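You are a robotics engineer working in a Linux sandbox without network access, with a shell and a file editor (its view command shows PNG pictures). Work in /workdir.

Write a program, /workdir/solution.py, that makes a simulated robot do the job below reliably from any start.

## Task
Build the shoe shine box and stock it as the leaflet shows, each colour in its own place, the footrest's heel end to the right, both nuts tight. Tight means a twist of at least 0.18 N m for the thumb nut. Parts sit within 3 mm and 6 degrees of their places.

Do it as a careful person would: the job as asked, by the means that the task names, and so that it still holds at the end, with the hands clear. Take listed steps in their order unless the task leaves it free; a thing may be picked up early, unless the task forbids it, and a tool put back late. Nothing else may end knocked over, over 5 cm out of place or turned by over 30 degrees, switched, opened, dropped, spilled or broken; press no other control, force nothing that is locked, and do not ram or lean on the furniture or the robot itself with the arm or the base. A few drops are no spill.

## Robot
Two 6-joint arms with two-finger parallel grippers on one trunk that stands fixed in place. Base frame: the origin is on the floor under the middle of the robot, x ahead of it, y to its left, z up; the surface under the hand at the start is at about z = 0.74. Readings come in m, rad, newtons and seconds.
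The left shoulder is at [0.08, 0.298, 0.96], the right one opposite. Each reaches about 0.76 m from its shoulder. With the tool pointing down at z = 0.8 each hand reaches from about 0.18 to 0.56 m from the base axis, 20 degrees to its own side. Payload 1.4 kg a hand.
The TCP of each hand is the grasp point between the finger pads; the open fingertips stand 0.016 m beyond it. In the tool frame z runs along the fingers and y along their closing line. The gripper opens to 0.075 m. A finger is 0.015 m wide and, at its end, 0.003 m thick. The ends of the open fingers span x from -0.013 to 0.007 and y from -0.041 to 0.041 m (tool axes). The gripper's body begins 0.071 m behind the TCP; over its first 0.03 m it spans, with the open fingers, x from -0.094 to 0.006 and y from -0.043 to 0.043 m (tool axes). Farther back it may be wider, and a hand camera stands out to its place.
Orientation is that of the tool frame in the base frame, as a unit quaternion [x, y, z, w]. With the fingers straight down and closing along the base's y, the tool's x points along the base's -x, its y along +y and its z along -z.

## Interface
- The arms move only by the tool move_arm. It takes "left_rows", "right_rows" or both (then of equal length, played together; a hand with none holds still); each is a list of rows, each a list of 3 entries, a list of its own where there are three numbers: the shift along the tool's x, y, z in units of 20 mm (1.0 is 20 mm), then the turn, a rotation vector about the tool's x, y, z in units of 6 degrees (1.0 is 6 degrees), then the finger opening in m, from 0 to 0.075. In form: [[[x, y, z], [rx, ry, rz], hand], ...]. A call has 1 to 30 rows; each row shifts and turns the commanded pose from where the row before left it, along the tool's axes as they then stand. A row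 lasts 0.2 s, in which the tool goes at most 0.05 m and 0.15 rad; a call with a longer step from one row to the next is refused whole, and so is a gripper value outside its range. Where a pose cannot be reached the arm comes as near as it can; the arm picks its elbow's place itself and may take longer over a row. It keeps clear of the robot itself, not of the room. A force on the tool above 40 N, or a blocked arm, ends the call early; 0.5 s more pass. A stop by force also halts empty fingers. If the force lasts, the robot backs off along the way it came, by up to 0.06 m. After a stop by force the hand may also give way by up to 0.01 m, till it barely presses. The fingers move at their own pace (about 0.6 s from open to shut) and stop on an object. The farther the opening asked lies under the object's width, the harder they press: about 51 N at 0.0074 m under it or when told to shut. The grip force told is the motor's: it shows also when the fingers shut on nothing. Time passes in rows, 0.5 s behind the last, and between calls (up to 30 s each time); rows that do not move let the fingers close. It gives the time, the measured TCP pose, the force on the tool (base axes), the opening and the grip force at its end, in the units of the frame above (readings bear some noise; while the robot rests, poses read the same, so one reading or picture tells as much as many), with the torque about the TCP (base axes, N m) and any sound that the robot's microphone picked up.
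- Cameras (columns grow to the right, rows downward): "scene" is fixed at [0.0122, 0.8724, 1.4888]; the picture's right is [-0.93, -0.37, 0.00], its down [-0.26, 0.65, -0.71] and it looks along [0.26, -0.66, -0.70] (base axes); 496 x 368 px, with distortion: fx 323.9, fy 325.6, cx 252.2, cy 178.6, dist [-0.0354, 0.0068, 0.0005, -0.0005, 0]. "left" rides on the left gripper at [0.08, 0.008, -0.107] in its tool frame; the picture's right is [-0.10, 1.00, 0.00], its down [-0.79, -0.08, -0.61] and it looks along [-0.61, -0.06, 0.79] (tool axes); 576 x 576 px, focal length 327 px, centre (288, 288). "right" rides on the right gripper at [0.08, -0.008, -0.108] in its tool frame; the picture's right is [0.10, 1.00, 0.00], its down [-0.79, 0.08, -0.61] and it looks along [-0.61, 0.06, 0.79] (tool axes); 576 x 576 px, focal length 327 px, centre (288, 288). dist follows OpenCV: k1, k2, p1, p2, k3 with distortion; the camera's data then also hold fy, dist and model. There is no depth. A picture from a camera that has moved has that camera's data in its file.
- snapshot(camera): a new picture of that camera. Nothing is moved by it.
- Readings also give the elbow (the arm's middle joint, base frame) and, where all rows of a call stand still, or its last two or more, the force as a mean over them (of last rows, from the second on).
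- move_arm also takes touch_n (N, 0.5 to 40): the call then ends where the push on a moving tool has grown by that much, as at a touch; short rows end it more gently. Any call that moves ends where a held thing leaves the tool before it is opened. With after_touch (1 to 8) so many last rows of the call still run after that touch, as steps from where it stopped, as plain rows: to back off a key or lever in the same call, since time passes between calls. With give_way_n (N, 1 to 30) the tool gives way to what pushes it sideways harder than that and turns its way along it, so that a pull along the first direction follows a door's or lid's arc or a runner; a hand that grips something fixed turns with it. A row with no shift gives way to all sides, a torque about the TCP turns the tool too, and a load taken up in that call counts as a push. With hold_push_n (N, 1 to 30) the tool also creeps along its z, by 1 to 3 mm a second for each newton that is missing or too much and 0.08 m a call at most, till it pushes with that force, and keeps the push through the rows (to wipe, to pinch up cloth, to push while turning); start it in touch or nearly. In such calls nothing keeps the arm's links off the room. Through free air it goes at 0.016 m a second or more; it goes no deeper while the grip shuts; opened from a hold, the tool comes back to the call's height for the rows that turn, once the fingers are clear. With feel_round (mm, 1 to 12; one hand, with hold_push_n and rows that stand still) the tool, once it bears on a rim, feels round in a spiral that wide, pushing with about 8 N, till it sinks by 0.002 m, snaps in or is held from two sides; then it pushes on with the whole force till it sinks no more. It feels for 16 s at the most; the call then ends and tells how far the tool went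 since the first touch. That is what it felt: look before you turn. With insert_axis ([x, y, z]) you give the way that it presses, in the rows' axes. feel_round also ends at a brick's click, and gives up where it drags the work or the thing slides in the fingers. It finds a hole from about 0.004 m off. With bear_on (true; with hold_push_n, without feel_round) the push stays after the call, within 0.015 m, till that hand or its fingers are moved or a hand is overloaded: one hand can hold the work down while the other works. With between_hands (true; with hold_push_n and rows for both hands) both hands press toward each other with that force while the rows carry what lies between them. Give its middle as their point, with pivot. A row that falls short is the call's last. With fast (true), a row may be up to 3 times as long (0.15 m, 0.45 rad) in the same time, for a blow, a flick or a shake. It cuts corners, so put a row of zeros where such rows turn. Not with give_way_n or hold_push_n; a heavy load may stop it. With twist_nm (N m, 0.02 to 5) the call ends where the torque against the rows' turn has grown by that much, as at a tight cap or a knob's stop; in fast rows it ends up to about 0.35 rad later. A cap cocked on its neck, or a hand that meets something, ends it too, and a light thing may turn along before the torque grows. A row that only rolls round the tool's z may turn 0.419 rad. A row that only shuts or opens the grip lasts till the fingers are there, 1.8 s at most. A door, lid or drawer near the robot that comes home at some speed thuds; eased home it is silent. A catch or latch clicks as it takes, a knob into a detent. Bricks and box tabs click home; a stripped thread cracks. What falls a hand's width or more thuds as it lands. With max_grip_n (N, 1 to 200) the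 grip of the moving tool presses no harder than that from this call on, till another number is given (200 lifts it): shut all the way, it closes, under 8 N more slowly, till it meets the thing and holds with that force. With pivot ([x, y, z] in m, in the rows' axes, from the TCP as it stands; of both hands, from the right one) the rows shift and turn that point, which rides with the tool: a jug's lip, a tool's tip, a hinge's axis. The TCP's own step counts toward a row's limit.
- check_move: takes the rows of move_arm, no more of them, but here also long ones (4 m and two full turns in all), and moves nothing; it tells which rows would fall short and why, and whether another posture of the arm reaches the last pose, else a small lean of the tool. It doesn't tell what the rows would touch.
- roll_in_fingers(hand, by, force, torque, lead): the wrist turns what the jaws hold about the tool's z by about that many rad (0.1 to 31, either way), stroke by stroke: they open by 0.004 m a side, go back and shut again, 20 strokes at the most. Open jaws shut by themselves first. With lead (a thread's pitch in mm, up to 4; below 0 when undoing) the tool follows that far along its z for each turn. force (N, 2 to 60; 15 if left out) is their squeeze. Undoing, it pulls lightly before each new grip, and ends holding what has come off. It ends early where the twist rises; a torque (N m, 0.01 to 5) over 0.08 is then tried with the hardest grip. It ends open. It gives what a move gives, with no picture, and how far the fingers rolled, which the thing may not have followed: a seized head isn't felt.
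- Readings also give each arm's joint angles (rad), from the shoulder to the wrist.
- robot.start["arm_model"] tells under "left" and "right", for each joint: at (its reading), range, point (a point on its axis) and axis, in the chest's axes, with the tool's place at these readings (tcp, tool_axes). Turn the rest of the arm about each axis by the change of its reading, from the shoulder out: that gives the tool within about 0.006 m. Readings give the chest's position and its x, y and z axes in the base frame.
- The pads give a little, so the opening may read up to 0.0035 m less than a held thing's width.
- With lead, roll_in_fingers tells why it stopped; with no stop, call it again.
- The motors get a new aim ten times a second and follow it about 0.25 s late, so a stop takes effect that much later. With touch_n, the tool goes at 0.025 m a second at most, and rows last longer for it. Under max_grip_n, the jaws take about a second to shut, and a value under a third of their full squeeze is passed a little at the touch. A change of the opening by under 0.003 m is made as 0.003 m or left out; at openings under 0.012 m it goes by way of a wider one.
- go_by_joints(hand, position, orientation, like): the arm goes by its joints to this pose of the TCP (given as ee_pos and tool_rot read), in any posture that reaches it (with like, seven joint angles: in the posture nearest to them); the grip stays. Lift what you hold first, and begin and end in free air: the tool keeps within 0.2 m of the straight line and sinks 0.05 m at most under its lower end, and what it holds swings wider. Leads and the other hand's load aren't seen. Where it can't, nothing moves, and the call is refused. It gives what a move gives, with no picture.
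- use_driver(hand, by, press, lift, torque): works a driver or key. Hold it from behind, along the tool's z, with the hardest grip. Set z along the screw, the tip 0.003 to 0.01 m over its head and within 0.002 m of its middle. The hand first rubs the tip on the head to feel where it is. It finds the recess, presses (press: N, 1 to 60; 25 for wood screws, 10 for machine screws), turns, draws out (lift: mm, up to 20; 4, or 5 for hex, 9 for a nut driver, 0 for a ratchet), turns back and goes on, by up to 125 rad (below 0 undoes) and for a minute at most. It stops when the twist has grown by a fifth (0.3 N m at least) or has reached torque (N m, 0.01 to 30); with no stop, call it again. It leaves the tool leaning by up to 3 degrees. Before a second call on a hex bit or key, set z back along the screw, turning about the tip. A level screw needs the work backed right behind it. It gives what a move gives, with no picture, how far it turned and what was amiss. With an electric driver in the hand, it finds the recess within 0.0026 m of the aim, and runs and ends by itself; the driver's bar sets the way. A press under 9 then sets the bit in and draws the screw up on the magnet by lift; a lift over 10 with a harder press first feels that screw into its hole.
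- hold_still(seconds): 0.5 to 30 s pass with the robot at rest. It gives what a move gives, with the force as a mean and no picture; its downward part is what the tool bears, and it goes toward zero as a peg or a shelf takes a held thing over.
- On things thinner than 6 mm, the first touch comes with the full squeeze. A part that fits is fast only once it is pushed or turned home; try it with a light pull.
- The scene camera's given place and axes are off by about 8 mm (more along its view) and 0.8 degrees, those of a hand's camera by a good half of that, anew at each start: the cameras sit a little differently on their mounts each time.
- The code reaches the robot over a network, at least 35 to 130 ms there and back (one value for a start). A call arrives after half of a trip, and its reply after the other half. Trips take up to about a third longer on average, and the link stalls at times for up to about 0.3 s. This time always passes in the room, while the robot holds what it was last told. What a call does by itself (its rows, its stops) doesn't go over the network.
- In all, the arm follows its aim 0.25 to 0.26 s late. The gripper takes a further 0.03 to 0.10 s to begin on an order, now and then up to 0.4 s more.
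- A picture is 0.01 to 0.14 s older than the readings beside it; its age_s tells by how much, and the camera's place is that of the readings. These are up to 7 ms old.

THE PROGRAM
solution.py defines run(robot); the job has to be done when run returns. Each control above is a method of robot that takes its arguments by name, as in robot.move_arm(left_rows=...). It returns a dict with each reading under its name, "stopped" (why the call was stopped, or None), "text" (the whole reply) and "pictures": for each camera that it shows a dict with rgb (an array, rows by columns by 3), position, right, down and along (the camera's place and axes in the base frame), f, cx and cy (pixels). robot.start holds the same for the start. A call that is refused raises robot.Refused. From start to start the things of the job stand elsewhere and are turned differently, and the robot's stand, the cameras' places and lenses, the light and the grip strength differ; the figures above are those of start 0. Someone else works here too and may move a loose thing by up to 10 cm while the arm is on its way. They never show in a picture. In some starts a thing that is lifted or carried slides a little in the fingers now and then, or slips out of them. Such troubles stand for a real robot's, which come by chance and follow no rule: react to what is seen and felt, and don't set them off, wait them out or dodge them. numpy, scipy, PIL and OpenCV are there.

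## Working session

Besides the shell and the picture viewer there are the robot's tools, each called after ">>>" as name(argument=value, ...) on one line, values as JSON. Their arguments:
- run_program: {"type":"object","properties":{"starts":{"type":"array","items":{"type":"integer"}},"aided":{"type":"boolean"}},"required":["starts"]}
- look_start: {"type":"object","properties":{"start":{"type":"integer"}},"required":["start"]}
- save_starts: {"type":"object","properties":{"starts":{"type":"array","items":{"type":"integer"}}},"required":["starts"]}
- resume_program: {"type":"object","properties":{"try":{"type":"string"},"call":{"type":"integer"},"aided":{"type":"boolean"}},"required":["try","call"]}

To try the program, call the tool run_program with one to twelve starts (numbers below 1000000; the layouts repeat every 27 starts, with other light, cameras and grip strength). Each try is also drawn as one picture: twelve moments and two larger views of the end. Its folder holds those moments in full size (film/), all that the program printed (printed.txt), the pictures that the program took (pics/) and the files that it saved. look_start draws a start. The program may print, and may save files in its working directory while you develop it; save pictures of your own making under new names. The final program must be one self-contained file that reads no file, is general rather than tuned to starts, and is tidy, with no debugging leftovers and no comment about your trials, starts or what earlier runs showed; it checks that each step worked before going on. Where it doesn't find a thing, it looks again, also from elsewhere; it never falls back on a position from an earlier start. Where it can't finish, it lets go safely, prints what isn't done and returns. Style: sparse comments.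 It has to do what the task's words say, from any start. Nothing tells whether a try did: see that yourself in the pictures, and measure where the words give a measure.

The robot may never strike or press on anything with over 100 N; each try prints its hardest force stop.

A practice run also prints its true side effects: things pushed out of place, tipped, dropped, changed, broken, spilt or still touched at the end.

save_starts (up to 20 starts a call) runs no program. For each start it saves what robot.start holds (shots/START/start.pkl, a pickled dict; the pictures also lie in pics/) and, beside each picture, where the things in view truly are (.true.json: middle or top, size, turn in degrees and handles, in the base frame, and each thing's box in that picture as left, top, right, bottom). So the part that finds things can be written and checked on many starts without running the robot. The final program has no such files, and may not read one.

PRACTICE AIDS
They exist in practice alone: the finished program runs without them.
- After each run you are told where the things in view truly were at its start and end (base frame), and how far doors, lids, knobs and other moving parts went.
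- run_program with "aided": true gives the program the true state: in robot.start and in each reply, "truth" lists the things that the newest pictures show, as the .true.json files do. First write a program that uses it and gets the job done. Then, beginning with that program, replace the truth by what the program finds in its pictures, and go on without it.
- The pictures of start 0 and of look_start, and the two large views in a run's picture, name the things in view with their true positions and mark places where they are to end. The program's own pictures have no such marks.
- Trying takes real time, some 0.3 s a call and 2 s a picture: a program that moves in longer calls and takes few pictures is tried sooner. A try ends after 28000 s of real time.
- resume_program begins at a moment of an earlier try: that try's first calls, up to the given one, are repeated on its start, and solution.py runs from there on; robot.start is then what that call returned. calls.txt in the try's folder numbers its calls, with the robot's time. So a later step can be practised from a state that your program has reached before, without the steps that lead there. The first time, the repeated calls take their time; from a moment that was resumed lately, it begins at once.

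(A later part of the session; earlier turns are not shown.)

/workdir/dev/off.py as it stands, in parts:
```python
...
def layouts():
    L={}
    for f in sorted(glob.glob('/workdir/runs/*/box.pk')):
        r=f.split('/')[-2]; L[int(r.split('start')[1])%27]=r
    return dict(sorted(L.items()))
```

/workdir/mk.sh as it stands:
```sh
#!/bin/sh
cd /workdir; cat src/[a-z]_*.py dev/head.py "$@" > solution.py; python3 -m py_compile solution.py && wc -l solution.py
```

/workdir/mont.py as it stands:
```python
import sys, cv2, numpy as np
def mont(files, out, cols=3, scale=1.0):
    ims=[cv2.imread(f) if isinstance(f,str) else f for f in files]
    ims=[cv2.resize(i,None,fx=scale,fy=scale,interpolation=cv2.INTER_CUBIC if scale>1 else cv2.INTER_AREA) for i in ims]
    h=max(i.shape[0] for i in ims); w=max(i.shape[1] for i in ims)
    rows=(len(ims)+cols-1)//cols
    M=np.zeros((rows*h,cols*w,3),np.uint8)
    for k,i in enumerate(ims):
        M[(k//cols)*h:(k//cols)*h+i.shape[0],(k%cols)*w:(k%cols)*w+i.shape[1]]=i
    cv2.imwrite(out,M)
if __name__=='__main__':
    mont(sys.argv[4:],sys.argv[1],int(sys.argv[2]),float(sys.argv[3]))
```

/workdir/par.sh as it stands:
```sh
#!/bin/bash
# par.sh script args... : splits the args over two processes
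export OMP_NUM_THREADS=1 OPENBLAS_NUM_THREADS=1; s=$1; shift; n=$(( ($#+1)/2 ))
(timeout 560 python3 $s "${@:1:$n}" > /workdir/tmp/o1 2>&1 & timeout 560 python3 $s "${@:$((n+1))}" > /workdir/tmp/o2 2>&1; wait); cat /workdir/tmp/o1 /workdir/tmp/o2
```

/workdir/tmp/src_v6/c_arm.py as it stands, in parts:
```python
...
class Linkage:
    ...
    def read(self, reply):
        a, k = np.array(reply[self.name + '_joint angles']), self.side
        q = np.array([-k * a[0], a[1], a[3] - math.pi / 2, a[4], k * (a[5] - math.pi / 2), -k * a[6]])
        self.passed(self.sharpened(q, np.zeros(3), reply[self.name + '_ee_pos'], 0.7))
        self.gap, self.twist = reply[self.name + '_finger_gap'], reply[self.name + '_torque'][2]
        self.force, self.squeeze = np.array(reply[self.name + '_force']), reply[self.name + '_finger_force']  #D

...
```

View /workdir/tmp/a.png

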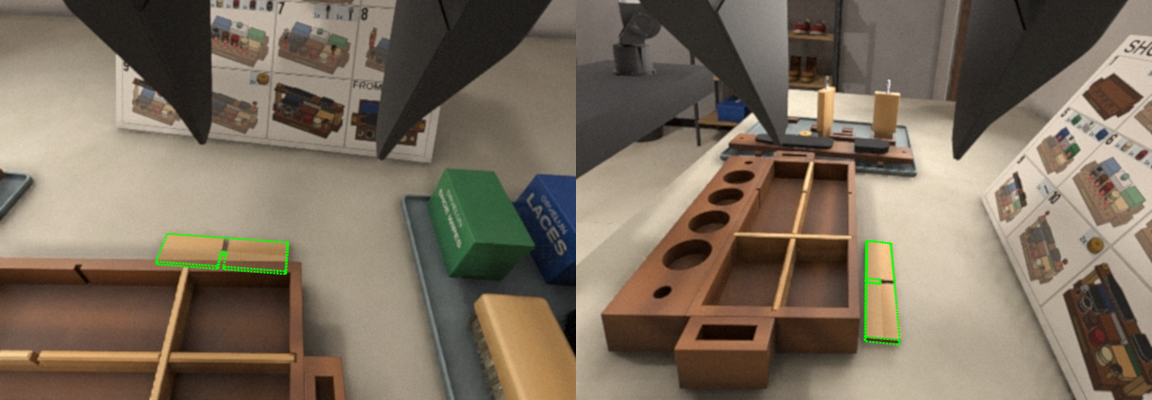

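```bash
cd /workdir; export OMP_NUM_THREADS=1 OPENBLAS_NUM_THREADS=1; cat dev/plans.py | head -30; L=$(python3 -c "
exec(open('/workdir/dev/off.py').read()); print(' '.join(layouts().values()))"); echo $L; (timeout 2400 ./par.sh dev/plans.py $L > tmp/plans.txt 2>&1; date)
```

```text
exec(open('/workdir/dev/mock.py').read())
out=[]
def log(*a):
    if a[0]=='PLAN':
        _,name,merit,arm,g,w,tilt,skew,spot,taker=a
        if merit<1.0 or max(map(abs,skew))>5 or taker: out.append(f'{name}:{merit:.1f}{arm[0]} x{g[0]:.0f} t{tilt:.0f} {skew if any(skew) else ""}{"*" if spot is not False else ""}')
        out.append(None)
    elif a[0] in('PUSH','PULL'): out.append(f'{a[0]} {a[1]} z{a[3][2]:.0f} roll{a[4][5]:.0f} {np.round(a[-1][[0,1,5]])}')
    elif a[0] in('TROUBLE','PLAN none'): out.append(' '.join(a)[-160:])
for run in sys.argv[1:]:
    job=fresh(restore(sorted(glob.glob(f'/workdir/runs/{run}/box.pk'))[0])); t=time.time(); out.clear(); job.box.local=job.box.pose@flat(0,0,0,1.5); job.box.local=job.berth=job.box_berth()
    try:
        for step in job.open_steps()[slice(*eval(os.environ.get('S','0,99')))]: job.install(*step)
        job.wind_up()
    except Lost as e: out.append('LOST '+str(e))
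    print(run,out.count(None),'legs',job.n,'calls',round(time.time()-t),'cpu |','; '.join(list(dict.fromkeys(o for o in out if o))),flush=True)
028_start54 029_start1 021_start2 020_start3 026_start4 028_start59 029_start6 018_start7 028_start62 027_start10 028_start65 029_start13 020_start14 027_start15 027_start16 028_start71 020_start18 028_start73 029_start20 028_start75 028_start76 028_start78 018_start25 016_start26
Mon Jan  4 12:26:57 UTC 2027
```

```bash
cd /workdir; cut -c1-420 tmp/plans.txt; ./mk.sh dev/full.py; python3 -c "import ast;ast.parse(open('solution.py').read())"; tail -5 solution.py
```

```text
028_start54 21 legs 480 calls 23 cpu | PUSH blue carton z804 roll-84 [ -49.    4. -691.]; blue carton:0.7r x-19 t56 (5, 0)*
029_start1 21 legs 460 calls 11 cpu | 
021_start2 20 legs 450 calls 8 cpu | 
020_start3 21 legs 464 calls 10 cpu | 
026_start4 8 legs 241 calls 53 cpu | PUSH green carton z767 roll84 [  11.   25. -183.]; PLAN none; TROUBLE fitting the green carton the green carton cannot be reached; LOST the green carton was not found
028_start59 21 legs 475 calls 19 cpu | PUSH blue carton z805 roll-12 [-20.  -8. 296.]; PUSH blue carton z778 roll-8 [ 24.  26. 494.]
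029_start6 21 legs 463 calls 11 cpu | 
018_start7 20 legs 462 calls 19 cpu | PUSH green carton z807 roll14 [ -30.   19. -494.]
028_start62 21 legs 459 calls 9 cpu | blue carton:0.8r x33 t49 (-5, 0)*
027_start10 20 legs 450 calls 8 cpu | 
028_start65 22 legs 499 calls 27 cpu | PUSH blue carton z808 roll5 [ -14.    1. -197.]; PUSH blue carton z778 roll0 [  20.   -7. -296.]; PUSH blue carton z805 roll6 [ -12.    8. -197.]; blue carton:0.7r x-19 t56 (5, 0)*
029_start13 23 legs 528 calls 17 cpu | blue carton:0.9r x32 t42 (-5, 0)*
020_start14 22 legs 487 calls 12 cpu | PUSH green carton z803 roll48 [  -5.   21. -296.]; green carton:0.3r x-34 t62 *
027_start15 20 legs 461 calls 9 cpu | 
027_start16 20 legs 483 calls 9 cpu | 
028_start71 21 legs 475 calls 14 cpu | PUSH blue carton z811 roll33 [-33. -11. 494.]; PLAN none; green carton:1.3r x-4 t28 (-12, 0)*
020_start18 20 legs 455 calls 11 cpu | 
028_start73 20 legs 452 calls 9 cpu | 
029_start20 22 legs 472 calls 10 cpu | blue carton:0.9r x-18 t49 
028_start75 20 legs 452 calls 21 cpu | PUSH green carton z806 roll22 [ -25.   25. -494.]
028_start76 25 legs 513 calls 23 cpu | blue carton:0.9r x33 t49 *
028_start78 21 legs 506 calls 17 cpu | PUSH green carton z806 roll5 [ -20.    8. -296.]; PUSH green carton z769 roll-77 [  25.  -25. -494.]; green carton:0.9r x-33 t49 (5, 0)*
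018_start25 22 legs 490 calls 14 cpu | PUSH green carton z808 roll22 [ -11.   18. -296.]
016_start26 21 legs 462 calls 11 cpu | 
2785 solution.py
    t = threading.Timer(seconds, lambda: (log('WATCHDOG'), os._exit(1))); t.daemon = True; t.start()
_run = run
def run(robot):
    watchdog(9000)
    _run(Spy(robot)); print(CALLS[0], 'calls', f'{time.time() - T0:.0f}s')
```

>>> run_program(starts=[81,92,105,95,86,88,98,102,101,90,93,104])

```text
start 81: the program ran to its end; ended at 2483 s after 1195 calls; force stops 0; side effects: none; picture: runs/030_start81/film.png
truly, at the start (base frame, m): shine box middle [0.364, 0.207, 0.76], turned -73.0 degrees; long divider middle [0.256, 0.623, 0.761], turned -164.0 degrees; short divider middle [0.196, 0.559, 0.761], turned -74.0 degrees; upright middle [0.311, 0.54, 0.814], turned -74.0 degrees; short divider middle [0.34, 0.6, 0.761], turned -74.0 degrees; upright middle [0.392, 0.563, 0.814], turned -74.0 degrees; footrest middle [0.303, 0.454, 0.767], turned 16.0 degrees; cream jar middle [0.354, -0.172, 0.767], turned -118.0 degrees; cream jar middle [0.296, -0.029, 0.767], turned 8.0 degrees; cream jar middle [0.368, -0.241, 0.767], turned -68.0 degrees; cream jar middle [0.316, -0.082, 0.767], turned -162.0 degrees; dauber middle [0.291, -0.201, 0.785], turned 102.0 degrees; dauber middle [0.271, -0.103, 0.785], turned 102.0 degrees; shine brush middle [0.473, -0.117, 0.768], turned 40.0 degrees; shine brush middle [0.452, -0.206, 0.768], turned 12.0 degrees; shine brush middle [0.4, -0.023, 0.768], turned 2.0 degrees
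truly, at the end (base frame, m): shine box middle [0.361, 0.193, 0.76], turned -97.0 degrees; short divider middle [0.386, 0.146, 0.765], turned -97.0 degrees; upright middle [0.343, 0.041, 0.819], turned -98.0 degrees; short divider middle [0.396, 0.234, 0.765], turned -97.0 degrees; upright middle [0.379, 0.345, 0.819], turned -97.0 degrees; footrest middle [0.361, 0.193, 0.875], turned -97.0 degrees; cream jar middle [0.307, 0.275, 0.785], turned -92.0 degrees; cream jar middle [0.302, 0.225, 0.785], turned -88.0 degrees; cream jar middle [0.296, 0.176, 0.785], turned -148.0 degrees; cream jar middle [0.29, 0.126, 0.785], turned 118.0 degrees; dauber middle [0.313, 0.319, 0.791], turned -98.0 degrees; dauber middle [0.285, 0.083, 0.791], turned -159.0 degrees; shine brush middle [0.371, 0.281, 0.773], turned 84.0 degrees; shine brush middle [0.361, 0.193, 0.773], turned 84.0 degrees; shine brush middle [0.35, 0.105, 0.773], turned -97.0 degrees; lace box middle [0.431, 0.275, 0.781], turned 83.0 degrees
The box is built and stocked, and both nuts are tight.
1195 calls 5028s

start 92: the program ran to its end; ended at 2043 s after 914 calls; force stops 0; side effects: none; picture: runs/030_start92/film.png
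truly, at the start (base frame, m): shine box middle [0.465, 0.189, 0.76], turned -78.0 degrees; long divider middle [0.326, 0.599, 0.761], turned -163.0 degrees; short divider middle [0.268, 0.534, 0.761], turned -73.0 degrees; upright middle [0.383, 0.517, 0.814], turned -73.0 degrees; short divider middle [0.411, 0.578, 0.761], turned -73.0 degrees; upright middle [0.464, 0.542, 0.814], turned -73.0 degrees; footrest middle [0.378, 0.432, 0.767], turned 17.0 degrees; cream jar middle [0.442, -0.191, 0.767], turned -117.0 degrees; cream jar middle [0.374, -0.064, 0.767], turned -171.0 degrees; cream jar middle [0.457, -0.259, 0.767], turned -67.0 degrees; cream jar middle [0.427, -0.122, 0.767], turned -42.0 degrees; dauber middle [0.38, -0.22, 0.785], turned 103.0 degrees; dauber middle [0.358, -0.122, 0.785], turned 103.0 degrees; shine brush middle [0.521, -0.137, 0.768], turned 13.0 degrees; shine brush middle [0.54, -0.223, 0.768], turned 13.0 degrees; shine brush middle [0.502, -0.051, 0.768], turned 13.0 degrees
truly, at the end (base frame, m): shine box middle [0.351, 0.154, 0.76], turned -98.0 degrees; long divider middle [0.381, 0.15, 0.765], turned 82.0 degrees; short divider middle [0.374, 0.106, 0.765], turned -98.0 degrees; upright middle [0.329, 0.003, 0.819], turned -99.0 degrees; short divider middle [0.387, 0.194, 0.765], turned -98.0 degrees; upright middle [0.373, 0.305, 0.819], turned -99.0 degrees; footrest middle [0.35, 0.153, 0.875], turned -98.0 degrees; cream jar middle [0.3, 0.237, 0.785], turned -81.0 degrees; cream jar middle [0.292, 0.189, 0.785], turned 46.0 degrees; cream jar middle [0.286, 0.138, 0.785], turned -32.0 degrees; cream jar middle [0.278, 0.089, 0.785], turned -5.0 degrees; dauber middle [0.305, 0.281, 0.791], turned -128.0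 degrees; dauber middle [0.271, 0.045, 0.791], turned 21.0 degrees; shine brush middle [0.363, 0.242, 0.773], turned 82.0 degrees; shine brush middle [0.35, 0.154, 0.773], turned 82.0 degrees; shine brush middle [0.337, 0.065, 0.773], turned 82.0 degrees
The box is built and stocked, and both nuts are tight.
914 calls 4118s

start 105: the program ran to its end; ended at 1620 s after 757 calls; force stops 0; side effects: none; picture: runs/030_start105/film.png
truly, at the start (base frame, m): shine box middle [0.502, 0.121, 0.76], turned -85.0 degrees; long divider middle [0.363, 0.545, 0.761], turned -167.0 degrees; short divider middle [0.299, 0.484, 0.761], turned -77.0 degrees; upright middle [0.413, 0.459, 0.814], turned -77.0 degrees; short divider middle [0.446, 0.518, 0.761], turned -77.0 degrees; upright middle [0.496, 0.478, 0.814], turned -77.0 degrees; footrest middle [0.462, 0.402, 0.765], turned 14.0 degrees; cream jar middle [0.434, -0.271, 0.767], turned -121.0 degrees; cream jar middle [0.411, -0.133, 0.767], turned -96.0 degrees; cream jar middle [0.445, -0.341, 0.767], turned -71.0 degrees; cream jar middle [0.41, -0.2, 0.767], turned -100.0 degrees; dauber middle [0.37, -0.297, 0.785], turned 99.0 degrees; dauber middle [0.354, -0.198, 0.785], turned 99.0 degrees; shine brush middle [0.516, -0.223, 0.768], turned 9.0 degrees; shine brush middle [0.53, -0.31, 0.768], turned 9.0 degrees; shine brush middle [0.581, -0.129, 0.768], turned 49.0 degrees
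truly, at the end (base frame, m): shine box middle [0.387, 0.085, 0.76], turned -92.0 degrees; long divider middle [0.417, 0.084, 0.765], turned 88.0 degrees; short divider middle [0.416, 0.039, 0.765], turned -92.0 degrees; upright middle [0.381, -0.067, 0.819], turned -93.0 degrees; short divider middle [0.419, 0.128, 0.765], turned -92.0 degrees; upright middle [0.393, 0.238, 0.819], turned -93.0 degrees; footrest middle [0.386, 0.085, 0.875], turned -92.0 degrees; cream jar middle [0.328, 0.164, 0.785], turned 166.0 degrees; cream jar middle [0.325, 0.113, 0.785], turned -169.0 degrees; cream jar middle [0.324, 0.064, 0.785], turned -144.0 degrees; cream jar middle [0.322, 0.014, 0.785], turned -173.0 degrees; dauber middle [0.33, 0.207, 0.791], turned 86.0 degrees; dauber middle [0.32, -0.031, 0.791], turned -4.0 degrees; shine brush middle [0.39, 0.174, 0.773], turned 87.0 degrees; shine brush middle [0.388, 0.086, 0.773], turned 88.0 degrees; shine brush middle [0.383, -0.003, 0.773], turned 88.0 degrees
The box is built and stocked, and both nuts are tight.
757 calls 3446s

start 95: the program ran to its end; ended at 1534 s after 699 calls; force stops 0; side effects: none; picture: runs/030_start95/film.png
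truly, at the start (base frame, m): shine box middle [0.595, -0.071, 0.76], turned -96.0 degrees; long divider middle [0.55, 0.397, 0.761], turned -176.0 degrees; short divider middle [0.478, 0.348, 0.761], turned -86.0 degrees; upright middle [0.586, 0.304, 0.814], turned -86.0 degrees; short divider middle [0.628, 0.357, 0.761], turned -86.0 degrees; upright middle [0.671, 0.31, 0.814], turned -86.0 degrees; footrest middle [0.547, 0.21, 0.767], turned 2.0 degrees; cream jar middle [0.444, -0.425, 0.767], turned -133.0 degrees; cream jar middle [0.452, -0.285, 0.767], turned -108.0 degrees; cream jar middle [0.44, -0.495, 0.767], turned -83.0 degrees; cream jar middle [0.448, -0.355, 0.767], turned -58.0 degrees; dauber middle [0.376, -0.436, 0.785], turned 87.0 degrees; dauber middle [0.382, -0.336, 0.785], turned 87.0 degrees; shine brush middle [0.535, -0.395, 0.768], turned -3.0 degrees; shine brush middle [0.53, -0.483, 0.768], turned -3.0 degrees; shine brush middle [0.54, -0.307, 0.768], turned -3.0 degrees
truly, at the end (base frame, m): shine box middle [0.428, -0.016, 0.76], turned -91.0 degrees; long divider middle [0.458, -0.017, 0.765], turned 89.0 degrees; short divider middle [0.458, -0.061, 0.765], turned -91.0 degrees; upright middle [0.425, -0.169, 0.819], turned -92.0 degrees; short divider middle [0.459, 0.027, 0.765], turned -91.0 degrees; upright middle [0.431, 0.137, 0.819], turned -92.0 degrees; footrest middle [0.427, -0.016, 0.875], turned -91.0 degrees; cream jar middle [0.367, 0.061, 0.785], turned -164.0 degrees; cream jar middle [0.365, 0.01, 0.785], turned -169.0 degrees; cream jar middle [0.366, -0.04, 0.785], turned -144.0 degrees; cream jar middle [0.365, -0.09, 0.785], turned -119.0 degrees; dauber middle [0.368, 0.104, 0.791], turned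 55.0 degrees; dauber middle [0.364, -0.134, 0.791], turned 26.0 degrees; shine brush middle [0.428, 0.073, 0.773], turned 88.0 degrees; shine brush middle [0.428, -0.016, 0.773], turned 89.0 degrees; shine brush middle [0.427, -0.105, 0.773], turned 89.0 degrees
The box is built and stocked, and both nuts are tight.
699 calls 3108s

start 86: the program ran to its end; ended at 2189 s after 925 calls; force stops 0; side effects: none; picture: runs/030_start86/film.png
truly, at the start (base frame, m): shine box middle [0.482, -0.023, 0.76], turned -81.0 degrees; long divider middle [0.379, 0.417, 0.761], turned -169.0 degrees; short divider middle [0.314, 0.359, 0.761], turned -79.0 degrees; upright middle [0.426, 0.329, 0.814], turned -79.0 degrees; short divider middle [0.461, 0.387, 0.761], turned -79.0 degrees; upright middle [0.51, 0.345, 0.814], turned -79.0 degrees; footrest middle [0.412, 0.245, 0.767], turned 11.0 degrees; cream jar middle [0.421, -0.396, 0.767], turned -123.0 degrees; cream jar middle [0.404, -0.257, 0.767], turned -98.0 degrees; cream jar middle [0.43, -0.465, 0.767], turned -73.0 degrees; cream jar middle [0.413, -0.327, 0.767], turned -48.0 degrees; dauber middle [0.357, -0.419, 0.785], turned 97.0 degrees; dauber middle [0.348, -0.259, 0.783], turned -133.0 degrees; shine brush middle [0.594, -0.334, 0.768], turned -106.0 degrees; shine brush middle [0.516, -0.437, 0.768], turned 7.0 degrees; shine brush middle [0.494, -0.263, 0.768], turned 7.0 degrees
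truly, at the end (base frame, m): shine box middle [0.373, -0.001, 0.76], turned -89.0 degrees; upright middle [0.375, -0.154, 0.819], turned -90.0 degrees; upright middle [0.372, 0.152, 0.819], turned -91.0 degrees; footrest middle [0.373, 0.0, 0.875], turned -89.0 degrees; cream jar middle [0.31, 0.074, 0.785], turned -161.0 degrees; cream jar middle [0.311, 0.024, 0.785], turned -166.0 degrees; cream jar middle [0.311, -0.026, 0.785], turned -141.0 degrees; cream jar middle [0.311, -0.077, 0.785], turned -116.0 degrees; dauber middle [0.309, 0.117, 0.791], turned 59.0 degrees; dauber middle [0.311, -0.121, 0.791], turned -171.0 degrees; shine brush middle [0.374, 0.088, 0.773], turned 91.0 degrees; shine brush middle [0.373, -0.001, 0.773], turned 90.0 degrees; shine brush middle [0.374, -0.09, 0.773], turned 91.0 degrees; lace box middle [0.434, 0.088, 0.781], turned 91.0 degrees; wipes box middle [0.434, -0.091, 0.781], turned 91.0 degrees; cleaner flask middle [0.433, -0.001, 0.79], turned 91.0 degrees
Stopped: the brown brush was not found.
Not done: brown brush.
925 calls 4274s

start 88: the program ran to its end; ended at 2106 s after 891 calls; force stops 0; side effects: none; picture: runs/030_start88/film.png
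truly, at the start (base frame, m): shine box middle [0.506, -0.014, 0.76], turned -90.0 degrees; long divider middle [0.517, 0.439, 0.761], turned 176.0 degrees; short divider middle [0.439, 0.399, 0.761], turned -94.0 degrees; upright middle [0.541, 0.342, 0.814], turned -94.0 degrees; short divider middle [0.589, 0.389, 0.761], turned -94.0 degrees; upright middle [0.625, 0.337, 0.814], turned -94.0 degrees; footrest middle [0.486, 0.251, 0.767], turned 0.0 degrees; cream jar middle [0.302, -0.357, 0.767], turned 4.0 degrees; cream jar middle [0.34, -0.221, 0.767], turned -115.0 degrees; cream jar middle [0.303, -0.428, 0.767], turned -90.0 degrees; cream jar middle [0.327, -0.29, 0.767], turned -65.0 degrees; dauber middle [0.247, -0.362, 0.785], turned 80.0 degrees; dauber middle [0.271, -0.23, 0.783], turned 122.0 degrees; shine brush middle [0.409, -0.34, 0.768], turned -10.0 degrees; shine brush middle [0.394, -0.427, 0.768], turned -10.0 degrees; shine brush middle [0.424, -0.253, 0.768], turned -10.0 degrees
truly, at the end (base frame, m): shine box middle [0.383, -0.008, 0.76], turned -90.0 degrees; long divider middle [0.413, -0.008, 0.765], turned 90.0 degrees; short divider middle [0.413, -0.053, 0.765], turned -90.0 degrees; upright middle [0.383, -0.161, 0.819], turned 89.0 degrees; short divider middle [0.413, 0.036, 0.765], turned -90.0 degrees; upright middle [0.382, 0.145, 0.819], turned -91.0 degrees; footrest middle [0.383, -0.009, 0.875], turned -90.0 degrees; cream jar middle [0.32, 0.067, 0.785], turned -49.0 degrees; cream jar middle [0.32, 0.017, 0.785], turned -48.0 degrees; cream jar middle [0.32, -0.033, 0.785], turned -143.0 degrees; cream jar middle [0.32, -0.084, 0.785], turned 2.0 degrees; dauber middle [0.32, 0.11, 0.791], turned -123.0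 degrees; dauber middle [0.32, -0.127, 0.791], turned 70.0 degrees; shine brush middle [0.381, 0.08, 0.773], turned 90.0 degrees; shine brush middle [0.382, -0.008, 0.773], turned 90.0 degrees; shine brush middle [0.382, -0.097, 0.773], turned 90.0 degrees
The box is built and stocked, and both nuts are tight.
891 calls 3936s

start 98: the program ran to its end; ended at 1861 s after 905 calls; force stops 0; side effects: none; picture: runs/030_start98/film.png
truly, at the start (base frame, m): shine box middle [0.474, 0.046, 0.76], turned -84.0 degrees; long divider middle [0.371, 0.489, 0.761], turned -169.0 degrees; short divider middle [0.306, 0.43, 0.761], turned -79.0 degrees; upright middle [0.419, 0.402, 0.814], turned -79.0 degrees; short divider middle [0.453, 0.46, 0.761], turned -79.0 degrees; upright middle [0.502, 0.419, 0.814], turned -79.0 degrees; footrest middle [0.405, 0.318, 0.767], turned 11.0 degrees; cream jar middle [0.457, -0.334, 0.767], turned -119.0 degrees; cream jar middle [0.387, -0.204, 0.767], turned -31.0 degrees; cream jar middle [0.47, -0.403, 0.767], turned -69.0 degrees; cream jar middle [0.378, -0.313, 0.767], turned -4.0 degrees; dauber middle [0.394, -0.361, 0.785], turned 101.0 degrees; dauber middle [0.443, -0.191, 0.783], turned 159.0 degrees; shine brush middle [0.538, -0.283, 0.768], turned 11.0 degrees; shine brush middle [0.554, -0.37, 0.768], turned 11.0 degrees; shine brush middle [0.522, -0.197, 0.768], turned 11.0 degrees
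truly, at the end (base frame, m): shine box middle [0.389, 0.013, 0.76], turned -87.0 degrees; long divider middle [0.419, 0.014, 0.765], turned 93.0 degrees; short divider middle [0.421, -0.03, 0.765], turned -87.0 degrees; upright middle [0.397, -0.14, 0.82], turned 92.0 degrees; short divider middle [0.417, 0.058, 0.765], turned -87.0 degrees; upright middle [0.382, 0.166, 0.82], turned -88.0 degrees; footrest middle [0.389, 0.012, 0.875], turned -87.0 degrees; cream jar middle [0.324, 0.084, 0.785], turned -158.0 degrees; cream jar middle [0.325, 0.036, 0.785], turned 63.0 degrees; cream jar middle [0.328, -0.014, 0.785], turned -138.0 degrees; cream jar middle [0.33, -0.064, 0.785], turned -102.0 degrees; dauber middle [0.322, 0.13, 0.791], turned -118.0 degrees; dauber middle [0.332, -0.109, 0.791], turned 121.0 degrees; shine brush middle [0.386, 0.101, 0.773], turned 93.0 degrees; shine brush middle [0.389, 0.013, 0.773], turned 93.0 degrees; shine brush middle [0.394, -0.077, 0.773], turned 93.0 degrees
The box is built and stocked, and both nuts are tight.
905 calls 3727s

start 102: the program ran to its end; ended at 2417 s after 1004 calls; force stops 0; side effects: none; picture: runs/030_start102/film.png
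truly, at the start (base frame, m): shine box middle [0.47, -0.027, 0.76], turned 1.0 degrees; long divider middle [0.546, 0.398, 0.761], turned 165.0 degrees; short divider middle [0.462, 0.374, 0.761], turned -105.0 degrees; upright middle [0.55, 0.298, 0.814], turned -105.0 degrees; short divider middle [0.607, 0.335, 0.761], turned -105.0 degrees; upright middle [0.632, 0.276, 0.814], turned -105.0 degrees; footrest middle [0.5, 0.229, 0.767], turned -15.0 degrees; cream jar middle [0.329, -0.405, 0.767], turned -139.0 degrees; cream jar middle [0.351, -0.267, 0.767], turned -114.0 degrees; cream jar middle [0.318, -0.474, 0.767], turned -89.0 degrees; cream jar middle [0.34, -0.336, 0.767], turned -64.0 degrees; dauber middle [0.26, -0.409, 0.785], turned 81.0 degrees; dauber middle [0.276, -0.31, 0.785], turned 81.0 degrees; shine brush middle [0.422, -0.384, 0.768], turned -9.0 degrees; shine brush middle [0.408, -0.471, 0.768], turned -9.0 degrees; shine brush middle [0.436, -0.317, 0.768], turned 160.0 degrees
truly, at the end (base frame, m): shine box middle [0.376, 0.003, 0.76], turned -90.0 degrees; long divider middle [0.406, 0.003, 0.765], turned 90.0 degrees; short divider middle [0.406, -0.042, 0.765], turned -90.0 degrees; short divider middle [0.406, 0.047, 0.765], turned -90.0 degrees; upright middle [0.376, 0.156, 0.82], turned -91.0 degrees; footrest middle [0.376, 0.002, 0.875], turned -90.0 degrees; cream jar middle [0.314, 0.078, 0.785], turned -157.0 degrees; cream jar middle [0.313, 0.029, 0.785], turned -162.0 degrees; cream jar middle [0.313, -0.022, 0.785], turned -138.0 degrees; cream jar middle [0.314, -0.072, 0.785], turned -112.0 degrees; dauber middle [0.314, 0.122, 0.791], turned -58.0 degrees; dauber middle [0.313, -0.117, 0.791], turned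 63.0 degrees; shine brush middle [0.375, 0.09, 0.773], turned 90.0 degrees; shine brush middle [0.376, 0.003, 0.773], turned 90.0 degrees; shine brush middle [0.375, -0.086, 0.773], turned -90.0 degrees; lace box middle [0.436, 0.09, 0.781], turned 90.0 degrees
Stopped: fitting the footrest failed again and again.
Not done: black brush.
1004 calls 4484s

start 101: the program ran to its end; ended at 2820 s after 1299 calls; force stops 0; side effects: none; picture: runs/030_start101/film.png
truly, at the start (base frame, m): shine box middle [0.563, 0.105, 0.76], turned -72.0 degrees; long divider middle [0.44, 0.529, 0.761], turned -169.0 degrees; short divider middle [0.375, 0.47, 0.761], turned -79.0 degrees; upright middle [0.488, 0.441, 0.814], turned -79.0 degrees; short divider middle [0.522, 0.499, 0.761], turned -79.0 degrees; upright middle [0.571, 0.458, 0.814], turned -79.0 degrees; footrest middle [0.474, 0.357, 0.767], turned 11.0 degrees; cream jar middle [0.546, -0.296, 0.767], turned -118.0 degrees; cream jar middle [0.474, -0.161, 0.767], turned 46.0 degrees; cream jar middle [0.56, -0.365, 0.767], turned -68.0 degrees; cream jar middle [0.532, -0.228, 0.767], turned -43.0 degrees; dauber middle [0.483, -0.324, 0.785], turned 102.0 degrees; dauber middle [0.459, -0.265, 0.783], turned 53.0 degrees; shine brush middle [0.626, -0.244, 0.768], turned 12.0 degrees; shine brush middle [0.644, -0.33, 0.768], turned 12.0 degrees; shine brush middle [0.608, -0.158, 0.768], turned 12.0 degrees
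truly, at the end (base frame, m): shine box middle [0.433, 0.045, 0.76], turned -89.0 degrees; upright middle [0.437, -0.107, 0.82], turned 91.0 degrees; upright middle [0.43, 0.198, 0.82], turned -90.0 degrees; footrest middle [0.434, 0.045, 0.875], turned -89.0 degrees; cream jar middle [0.369, 0.118, 0.785], turned -39.0 degrees; cream jar middle [0.37, 0.069, 0.785], turned -54.0 degrees; cream jar middle [0.372, 0.019, 0.785], turned -93.0 degrees; cream jar middle [0.373, -0.031, 0.785], turned -54.0 degrees; dauber middle [0.369, 0.163, 0.791], turned 120.0 degrees; dauber middle [0.372, -0.075, 0.791], turned 72.0 degrees; shine brush middle [0.431, 0.133, 0.773], turned 91.0 degrees; shine brush middle [0.435, 0.045, 0.773], turned 91.0 degrees; shine brush middle [0.435, -0.044, 0.773], turned 91.0 degrees; lace box middle [0.491, 0.136, 0.781], turned 91.0 degrees; wipes box middle [0.495, -0.044, 0.781], turned 92.0 degrees; cleaner flask middle [0.493, 0.045, 0.79], turned 91.0 degrees
Stopped: fitting the footrest failed again and again.
Not done: black brush, natural brush.
1299 calls 5400s

start 90: the program ran to its end; ended at 2260 s after 986 calls; force stops 0; side effects: none; picture: runs/030_start90/film.png
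truly, at the start (base frame, m): shine box middle [0.469, 0.035, 0.76], turned -168.0 degrees; long divider middle [0.377, 0.453, 0.761], turned -163.0 degrees; short divider middle [0.318, 0.389, 0.761], turned -73.0 degrees; upright middle [0.433, 0.371, 0.814], turned -73.0 degrees; short divider middle [0.462, 0.431, 0.761], turned -73.0 degrees; upright middle [0.514, 0.395, 0.814], turned -73.0 degrees; footrest middle [0.427, 0.285, 0.767], turned 17.0 degrees; cream jar middle [0.501, -0.344, 0.767], turned -117.0 degrees; cream jar middle [0.468, -0.207, 0.767], turned -92.0 degrees; cream jar middle [0.517, -0.412, 0.767], turned -67.0 degrees; cream jar middle [0.484, -0.276, 0.767], turned -42.0 degrees; dauber middle [0.439, -0.374, 0.785], turned 103.0 degrees; dauber middle [0.391, -0.209, 0.783], turned 16.0 degrees; shine brush middle [0.579, -0.289, 0.768], turned 13.0 degrees; shine brush middle [0.6, -0.374, 0.768], turned 13.0 degrees; shine brush middle [0.559, -0.203, 0.768], turned 13.0 degrees
truly, at the end (base frame, m): shine box middle [0.405, 0.025, 0.76], turned -89.0 degrees; upright middle [0.407, -0.128, 0.819], turned -90.0 degrees; upright middle [0.403, 0.178, 0.819], turned -90.0 degrees; footrest middle [0.406, 0.025, 0.875], turned -89.0 degrees; cream jar middle [0.343, 0.05, 0.785], turned -166.0 degrees; cream jar middle [0.343, -0.001, 0.785], turned -141.0 degrees; cream jar middle [0.343, -0.051, 0.785], turned -101.0 degrees; dauber middle [0.344, -0.095, 0.791], turned -59.0 degrees; shine brush middle [0.405, 0.026, 0.773], turned 91.0 degrees; shine brush middle [0.406, -0.064, 0.773], turned 91.0 degrees; wipes box middle [0.467, -0.063, 0.781], turned 91.0 degrees; thumb nut middle [0.407, -0.128, 0.88], turned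 109.0 degrees; woodwork tray middle [0.406, 0.357, 0.75], turned -73.0 degrees; shine kit tray middle [0.562, -0.293, 0.754], turned -77.0 degrees
Stopped: the brown brush was not found.
Not done: brown brush.
986 calls 4138s

start 93: the program ran to its end; ended at 1547 s after 724 calls; force stops 0; side effects: none; picture: runs/030_start93/film.png
truly, at the start (base frame, m): shine box middle [0.445, -0.11, 0.76], turned -100.0 degrees; long divider middle [0.518, 0.308, 0.761], turned 165.0 degrees; short divider middle [0.434, 0.283, 0.761], turned -105.0 degrees; upright middle [0.523, 0.208, 0.814], turned -105.0 degrees; short divider middle [0.579, 0.245, 0.761], turned -105.0 degrees; upright middle [0.605, 0.186, 0.814], turned -105.0 degrees; footrest middle [0.474, 0.138, 0.767], turned -15.0 degrees; cream jar middle [0.267, -0.48, 0.767], turned -142.0 degrees; cream jar middle [0.297, -0.343, 0.767], turned -117.0 degrees; cream jar middle [0.252, -0.548, 0.767], turned -92.0 degrees; cream jar middle [0.282, -0.412, 0.767], turned -67.0 degrees; dauber middle [0.198, -0.48, 0.785], turned 78.0 degrees; dauber middle [0.233, -0.362, 0.783], turned -137.0 degrees; shine brush middle [0.361, -0.465, 0.768], turned -12.0 degrees; shine brush middle [0.342, -0.551, 0.768], turned -12.0 degrees; shine brush middle [0.369, -0.366, 0.768], turned 85.0 degrees
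truly, at the end (base frame, m): shine box middle [0.377, -0.077, 0.76], turned -91.0 degrees; long divider middle [0.407, -0.077, 0.765], turned 89.0 degrees; short divider middle [0.407, -0.033, 0.765], turned -91.0 degrees; upright middle [0.374, -0.23, 0.819], turned 88.0 degrees; short divider middle [0.406, -0.122, 0.765], turned -91.0 degrees; upright middle [0.379, 0.076, 0.819], turned -92.0 degrees; footrest middle [0.376, -0.076, 0.875], turned -91.0 degrees; cream jar middle [0.315, 0.0, 0.785], turned -70.0 degrees; cream jar middle [0.315, -0.05, 0.785], turned -75.0 degrees; cream jar middle [0.314, -0.1, 0.785], turned 10.0 degrees; cream jar middle [0.313, -0.15, 0.785], turned 35.0 degrees; dauber middle [0.316, 0.044, 0.791], turned 120.0 degrees; dauber middle [0.312, -0.194, 0.791], turned 85.0 degrees; shine brush middle [0.377, 0.014, 0.773], turned 89.0 degrees; shine brush middle [0.376, -0.077, 0.773], turned 89.0 degrees; shine brush middle [0.374, -0.166, 0.773], turned 89.0 degrees
The box is built and stocked, and both nuts are tight.
724 calls 3236s

start 104: the program ran to its end; ended at 1516 s after 737 calls; force stops 0; side effects: none; picture: runs/030_start104/film.png
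truly, at the start (base frame, m): shine box middle [0.508, -0.136, 0.76], turned -105.0 degrees; long divider middle [0.541, 0.3, 0.761], turned 169.0 degrees; short divider middle [0.459, 0.269, 0.761], turned -101.0 degrees; upright middle [0.553, 0.201, 0.814], turned -101.0 degrees; short divider middle [0.606, 0.241, 0.761], turned -101.0 degrees; upright middle [0.636, 0.185, 0.814], turned -101.0 degrees; footrest middle [0.508, 0.128, 0.767], turned -11.0 degrees; cream jar middle [0.279, -0.462, 0.767], turned -144.0 degrees; cream jar middle [0.314, -0.326, 0.767], turned -119.0 degrees; cream jar middle [0.262, -0.53, 0.767], turned -94.0 degrees; cream jar middle [0.297, -0.394, 0.767], turned -69.0 degrees; dauber middle [0.211, -0.46, 0.785], turned 76.0 degrees; dauber middle [0.249, -0.323, 0.783], turned 124.0 degrees; shine brush middle [0.374, -0.45, 0.768], turned -14.0 degrees; shine brush middle [0.353, -0.535, 0.768], turned -14.0 degrees; shine brush middle [0.396, -0.364, 0.768], turned -14.0 degrees
truly, at the end (base frame, m): shine box middle [0.373, -0.088, 0.76], turned -89.0 degrees; long divider middle [0.403, -0.087, 0.765], turned 91.0 degrees; short divider middle [0.404, -0.131, 0.765], turned -89.0 degrees; upright middle [0.376, -0.24, 0.82], turned -90.0 degrees; short divider middle [0.402, -0.043, 0.765], turned -89.0 degrees; upright middle [0.37, 0.065, 0.82], turned -90.0 degrees; footrest middle [0.372, -0.089, 0.875], turned -89.0 degrees; cream jar middle [0.309, -0.013, 0.785], turned -161.0 degrees; cream jar middle [0.31, -0.063, 0.785], turned -165.0 degrees; cream jar middle [0.311, -0.114, 0.785], turned -141.0 degrees; cream jar middle [0.311, -0.164, 0.785], turned -115.0 degrees; dauber middle [0.307, 0.03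, 0.791], turned 180.0 degrees; dauber middle [0.313, -0.208, 0.791], turned 108.0 degrees; shine brush middle [0.37, 0.002, 0.773], turned 91.0 degrees; shine brush middle [0.372, -0.087, 0.773], turned 91.0 degrees; shine brush middle [0.375, -0.176, 0.773], turned 91.0 degrees
The box is built and stocked, and both nuts are tight.
737 calls 3105s
```

```bash
cd /workdir; for s in 86 102 101 90; do echo == $s; grep -E "TROUBLE|(RESULT|INSPECT).*(brush|carton|flask)|TIGHT" runs/030_start$s/log.txt | cut -c1-130 | awk '{k=$2$3$4$5$6$7$8$9; if(k!=p)print; p=k}' | head -42; done
```

```text
== 86
[161] RESULT black brush [-0.1 -0.7 -0.1 -8.9  9.  -0.1]
[186] RESULT brown brush [ 0.6  0.6 -0.  -1.  -6.6 -3.4]
[208] RESULT natural brush [-0.6  0.6 -0.   4.1 23.5 -3. ]
[267] RESULT blue carton [ 1.5  1.7 -0.2 -0.5 -3.9  1.7]
[291] RESULT flask [ 0.8 -0.5 -0.   0.5 -5.3  5.5]
[317] RESULT green carton [ 1.2 -0.9 -0.3  4.5 -2.5  3.4]
[451] INSPECT flask 0.81 n 374 [ 0.8 -0.5  0.2  1.2  1.7  4.7]
[451] INSPECT black brush 0.64 n 264 [  2.   -2.2  -0.1 -21.   -4.6 -15.4]
[451] INSPECT brown brush 0.77 n 253 [  0.5  -0.4  -0.5 -18.    1.7  -7.1]
[451] INSPECT natural brush 0.83 n 274 [-0.3  0.9 -0.1 17.2  2.4 -0.5]
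[451] INSPECT blue carton 0.83 n 368 [ 1.6  1.6 -0.2 -0.9 -5.8 -0.9]
[451] INSPECT green carton 0.89 n 288 [ 1.7 -0.9 -0.2  4.2 -4.7 -0.4]
[487] RESULT black brush [ 0.6  1.6  0.1 -2.7 -3.1  4.5]
[513] RESULT blue carton [ 0.2  2.  -0.3  6.   0.9 -3.1]
[523] INSPECT flask 0.83 n 375 [ 0.9 -0.4  0.2  3.1  0.9  4.8]
[523] INSPECT black brush 0.63 n 265 [  1.3   1.4  -0.1 -11.4 -33.8  -9.1]
[523] INSPECT brown brush 0.78 n 266 [  0.7  -0.7  -0.4 -26.2  -7.   -4.2]
[523] INSPECT natural brush 0.81 n 274 [-0.2  0.9  0.1 20.6 -4.1 -1.4]
[523] INSPECT blue carton 0.79 n 371 [ 0.9  1.5 -0.1 -0.1 -3.2 -1.8]
[523] INSPECT green carton 0.84 n 379 [ 1.7 -1.  -0.1  3.9 -5.9 -1.4]
[710] TIGHT
[807] INSPECT flask 0.85 n 338 [ 0.8 -0.5  0.5  0.8  0.8  4.4]
[807] INSPECT black brush 0.60 n 69 [  0.3   0.8  -0.7 -17.1 -24.1   0.3]
[807] INSPECT brown brush 0.76 n 137 [  1.3  -2.7  -0.   -9.1 -20.1   1.5]
[807] INSPECT natural brush 0.77 n 132 [-0.3  1.2  0.1 26.4 -4.4 -2.7]
[807] INSPECT blue carton 0.77 n 257 [ 0.9  1.4 -0.  -0.7 -6.5 -3.8]
[807] INSPECT green carton 0.83 n 190 [ 1.7 -1.2 -0.  -0.8 -7.8  0.2]
[807] TROUBLE fitting the brown brush the brown brush cannot be reached
== 102
[160] RESULT black brush [ 1.3 -1.1 -0.1 -0.  15.1 -2.7]
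[181] RESULT brown brush [ -0.6  -0.2   0.   -6.7 -10.1   0.6]
[203] RESULT natural brush [-0.4 -0.5 -0.1  2.3 -2.3  6.6]
[225] RESULT blue carton [ 0.9 -0.1 -0.3  3.9 -1.6 -2. ]
[247] RESULT flask [-0.2  0.3 -0.1 -1.  -1.6 -1.4]
[280] RESULT green carton [ 1.2 -0.6 -0.2  4.2 -2.9 -6.2]
[430] INSPECT flask 0.87 n 348 [-0.1  0.3  0.4 -1.9 -2.1  0.3]
[430] INSPECT black brush 0.66 n 263 [  1.3  -1.6   0.8 -12.2  -8.8   0.9]
[430] INSPECT brown brush 0.73 n 268 [-0.7  0.  -0.1 -8.7 -0.9  0.1]
[430] INSPECT natural brush 0.86 n 237 [-0.6 -0.3 -0.3  9.2 -0.9  7.5]
[430] INSPECT blue carton 0.85 n 319 [ 1.3  1.  -0.  17.9 -6.7 -1.5]
[430] INSPECT green carton 0.82 n 377 [ 1.  -1.5 -0.  -8.7  9.3  2.5]
[591] TIGHT
[685] INSPECT flask 0.90 n 251 [-0.3  0.2  0.1 -5.3 -0.6  0.8]
[685] INSPECT black brush 0.78 n 136 [  1.9  -2.3  -0.3 -26.8 -31.8  -7.9]
[685] INSPECT brown brush 0.84 n 133 [-0.9 -0.   0.2 -5.3 -0.   0. ]
[685] INSPECT natural brush 0.80 n 96 [-0.4  0.   0.2 16.  -2.3  7.3]
[685] INSPECT blue carton 0.92 n 142 [ 1.4  1.5 -0.5 30.2 -9.8  1. ]
[685] INSPECT green carton 0.87 n 207 [  1.6  -1.6  -0.1 -10.   -1.7   1.5]
[685] TROUBLE fitting the black brush the black brush cannot be reached
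[839] INSPECT flask 0.88 n 327 [-0.3  0.2  0.2 -3.6  0.6  1.4]
[839] INSPECT black brush 0.80 n 69 [-3.7 -2.2 -2.  23.6 -3.8 -0.5]
[839] INSPECT brown brush 0.86 n 142 [-0.8 -0.1  0.4 -5.9  0.3 -2.3]
[839] INSPECT natural brush 0.77 n 96 [-0.2 -0.1  0.5 17.6 -4.3  7.7]
[839] INSPECT blue carton 0.77 n 204 [  1.6   0.8  -0.3  16.2 -11.3   4.6]
[839] INSPECT green carton 0.83 n 348 [ 1.7 -1.5  0.  -7.9 -3.2  0.9]
[839] TROUBLE fitting the black brush the black brush cannot be reached
[920] INSPECT flask 0.85 n 275 [-0.1  0.5  0.6  0.2 -1.4 -1.1]
[920] INSPECT black brush 0.45 n 78 [ 4.1  3.3  0.6 20.9 13.2  6.1]
[920] INSPECT brown brush 0.83 n 129 [ -1.   -0.8  -0.3 -18.5   3.   -1.2]
[920] INSPECT natural brush 0.85 n 99 [-0.  -2.   0.9 28.5 -1.5  0.9]
[920] INSPECT blue carton 0.90 n 226 [ 1.2  1.3 -0.2 25.6 -5.6  1.4]
[920] INSPECT green carton 0.87 n 203 [ 1.9 -1.1 -0.1 -1.7 -8.1 -0.7]
[920] TROUBLE fitting the black brush the black brush cannot be reached
[951] INSPECT flask 0.88 n 240 [-0.1  0.5  0.4  2.2 -3.3 -0. ]
[951] INSPECT black brush 0.83 n 126 [ 2.2 -2.7 -0.3 -5.2 10.4  2.3]
[951] INSPECT brown brush 0.88 n 195 [ -2.3  -0.3  -1.  -17.5   0.4  -0.3]
[951] INSPECT natural brush 0.77 n 197 [-0.5 -0.3  0.6 14.  -2.   7.6]
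[951] INSPECT blue carton 0.75 n 234 [ 1.   1.5 -0.1 24.4 -2.2  3.5]
[951] INSPECT green carton 0.88 n 130 [  1.4  -1.8  -0.1 -10.8  -0.7  -0.9]
[951] TROUBLE fitting the black brush the black brush cannot be reached
[1003] INSPECT flask 0.86 n 280 [ 0.   0.6  0.6  1.4 -2.4 -1.8]
== 101
[168] RESULT black brush [ -3.1   2.1  -1.6 -21.   45.5  10.6]
[190] RESULT black brush [ -0.7  -0.3  -0.   -8.3  18.5 -11.3]
[213] RESULT brown brush [ -0.7   2.    0.1  -8.7 -10.5   1.7]
[238] RESULT natural brush [-0.7  1.  -0.1  4.  -2.4 -4.8]
[260] RESULT blue carton [-0.3 -0.1 -0.2  1.3 -0.7 -2.1]
[339] TROUBLE fitting the flask the flask does not go in
[368] RESULT flask [-0.2 -1.2 -0.   1.2 -7.3  4.1]
[413] RESULT green carton [ 0.9  0.1 -0.2  1.6 -5.1  0.9]
[561] INSPECT flask 0.76 n 305 [-0.2 -1.5  0.6 -1.4 -3.   0.8]
[561] INSPECT black brush 0.55 n 231 [ 0.3  3.6  0.4 21.2 -2.9  4.9]
[561] INSPECT brown brush 0.66 n 246 [ -0.5  -0.6   0.5 -10.3 -10.7  -8.9]
[561] INSPECT natural brush 0.79 n 234 [-0.3 -0.3  0.1  5.4 -1.8 -5.7]
[561] INSPECT blue carton 0.88 n 355 [ 0.2 -0.6  0.  -6.  -1.3 -2.9]
[561] INSPECT green carton 0.85 n 351 [ 1.1 -0.3 -0.2 -5.2 -5.   0.3]
[600] RESULT black brush [ 0.8  0.5  0.  -1.5 -1.6  2.3]
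[636] RESULT blue carton [-0.9  0.4 -0.2  6.4 -6.4  0.4]
[645] INSPECT flask 0.77 n 304 [-0.2 -1.4  0.5 -1.3 -3.7 -2.6]
[645] INSPECT black brush 0.74 n 251 [  1.2  -2.6   0.5  -4.9 -16.8   5.5]
[645] INSPECT brown brush 0.64 n 242 [ -0.6   3.1   0.1  -0.4 -13.3  -2.4]
[645] INSPECT natural brush 0.79 n 235 [-0.3 -0.3  0.2  5.8 -2.6 -7.6]
[645] INSPECT blue carton 0.86 n 357 [-1.4 -0.5 -0.1 -9.2 -1.3 -3.1]
[645] INSPECT green carton 0.84 n 355 [ 1.  -0.3 -0.2 -5.2 -3.6  0.6]
[680] RESULT black brush [ 0.4  0.4  0.3 -2.2 -3.2  3.6]
[727] RESULT brown brush [-0.   1.4  0.  -3.4 -4.2 -6.6]
[749] RESULT blue carton [-0.3 -0.1 -0.2  2.8 -8.1  1.7]
[784] RESULT flask [ 0.6 -0.8 -0.2  1.9 -4.4  1.2]
[794] INSPECT flask 0.78 n 304 [ 0.7 -1.1  0.5 -0.3 -1.8 -1.8]
[794] INSPECT black brush 0.65 n 230 [  0.7  -1.1  -0.1 -19.   -8.2  10.3]
[794] INSPECT brown brush 0.64 n 247 [ -0.5   0.9   0.5 -13.   23.5   0.1]
[794] INSPECT natural brush 0.75 n 230 [-0.2 -0.3  0.2  8.1 -4.7 -7.8]
[794] INSPECT blue carton 0.86 n 356 [-1.  -0.3  0.  -1.2 -0.1  2. ]
[794] INSPECT green carton 0.85 n 349 [ 1.1 -0.2 -0.1 -2.9 -5.  -0.6]
[978] TIGHT
[1106] INSPECT flask 0.82 n 165 [ 0.7 -1.5  0.4 -6.9 -5.1 -0.6]
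[1106] INSPECT black brush 0.82 n 180 [  2.8  -4.2   1.3 -26.5 -10.   -1.2]
[1106] INSPECT brown brush 0.69 n 144 [ -0.5   0.8   0.2 -16.6   7.8   1.4]
[1106] INSPECT natural brush 0.57 n 167 [ 1.  -3.   1.8 18.9 -7.1 -2.2]
[1106] INSPECT blue carton 0.84 n 158 [-0.9 -0.8 -0.   3.2 -0.1  6.1]
[1106] INSPECT green carton 0.85 n 163 [ 1.2  0.3 -0.3  0.3 -6.7 -0.3]
[1106] TROUBLE fitting the black brush the black brush cannot be reached
[1128] TROUBLE fitting the natural brush the natural brush cannot be reached
[1149] INSPECT flask 0.82 n 164 [ 0.8 -1.7  0.4 -8.5 -5.9  0.7]
== 90
[194] RESULT black brush [-0.7 -0.4 -0.  -0.9 -1.1 24.4]
[221] RESULT brown brush [-1.5  0.2  0.  -1.3 -7.  -0.7]
[245] RESULT natural brush [-0.4 -0.5 -0.1 -2.6 -5.  -5.5]
[278] RESULT blue carton [ 0.   0.7 -0.2  4.6 -2.7  1.5]
[309] RESULT flask [ 1.6 -1.7 -0.1  0.6 -4.3 -4.3]
[331] RESULT flask [ 0.1  0.6 -0.  -0.6 -1.7 -4.7]
[364] RESULT green carton [-1.   0.3 -0.2  6.7  0.2  2.1]
[558] INSPECT flask 0.78 n 331 [-0.3  0.8  0.4  3.7  0.7 -4.9]
[558] INSPECT black brush 0.57 n 270 [ -0.4  -1.7   0.1 -26.4  -7.7  24.7]
[558] INSPECT brown brush 0.76 n 262 [ -1.   -0.1  -0.1  -6.6 -14.5   1. ]
[558] INSPECT natural brush 0.77 n 267 [-0.2 -0.1  0.2 10.4 -8.5 -3.2]
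[558] INSPECT blue carton 0.76 n 395 [-0.   0.3 -0.1  0.5 -4.   1.4]
[558] INSPECT green carton 0.88 n 334 [-0.3  0.8 -0.1  8.5 -2.8  1.4]
[714] TIGHT
[811] INSPECT flask 0.79 n 70 [ -0.3   1.    0.7   3.7   0.4 -14. ]
[811] INSPECT black brush 0.61 n 172 [  2.1  -4.    1.3 -24.1 -10.1  -1.6]
[811] INSPECT brown brush 0.79 n 191 [ -1.1  -0.3  -0.1 -15.1 -13.   -3.2]
[811] INSPECT natural brush 0.74 n 171 [ 0.5 -2.6  1.  20.8 -9.7 -1.7]
[811] INSPECT blue carton 0.90 n 59 [ 0.1  0.1 -0.1 -1.  -0.1  2.8]
[811] INSPECT green carton 0.82 n 74 [-0.3  0.8 -0.2  6.6 -3.4  2.3]
[811] TROUBLE fitting the black brush the black brush cannot be reached
[845] TROUBLE fitting the natural brush the natural brush cannot be reached
[865] INSPECT flask 0.81 n 195 [-0.5  0.9  0.3  4.5  2.5 -6. ]
[865] INSPECT black brush 0.73 n 130 [  0.3  -3.2   0.4  -1.7 -28.8  -1.3]
[865] INSPECT brown brush 0.57 n 135 [ -2.3  -3.6  -0.2 -12.6 -13.3  -3.4]
[865] INSPECT natural brush 0.74 n 126 [-0.7  0.3 -0.  15.9 -0.7  0.8]
[865] INSPECT blue carton 0.75 n 194 [ 0.1  0.7 -0.2  6.8 -6.7 -1.2]
[865] INSPECT green carton 0.96 n 38 [-0.4  0.1 -0.2 -5.4 -3.5 -0.2]
[865] TROUBLE fitting the black brush the black brush cannot be reached
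[877] TROUBLE fitting the brown brush the brown brush cannot be reached
```

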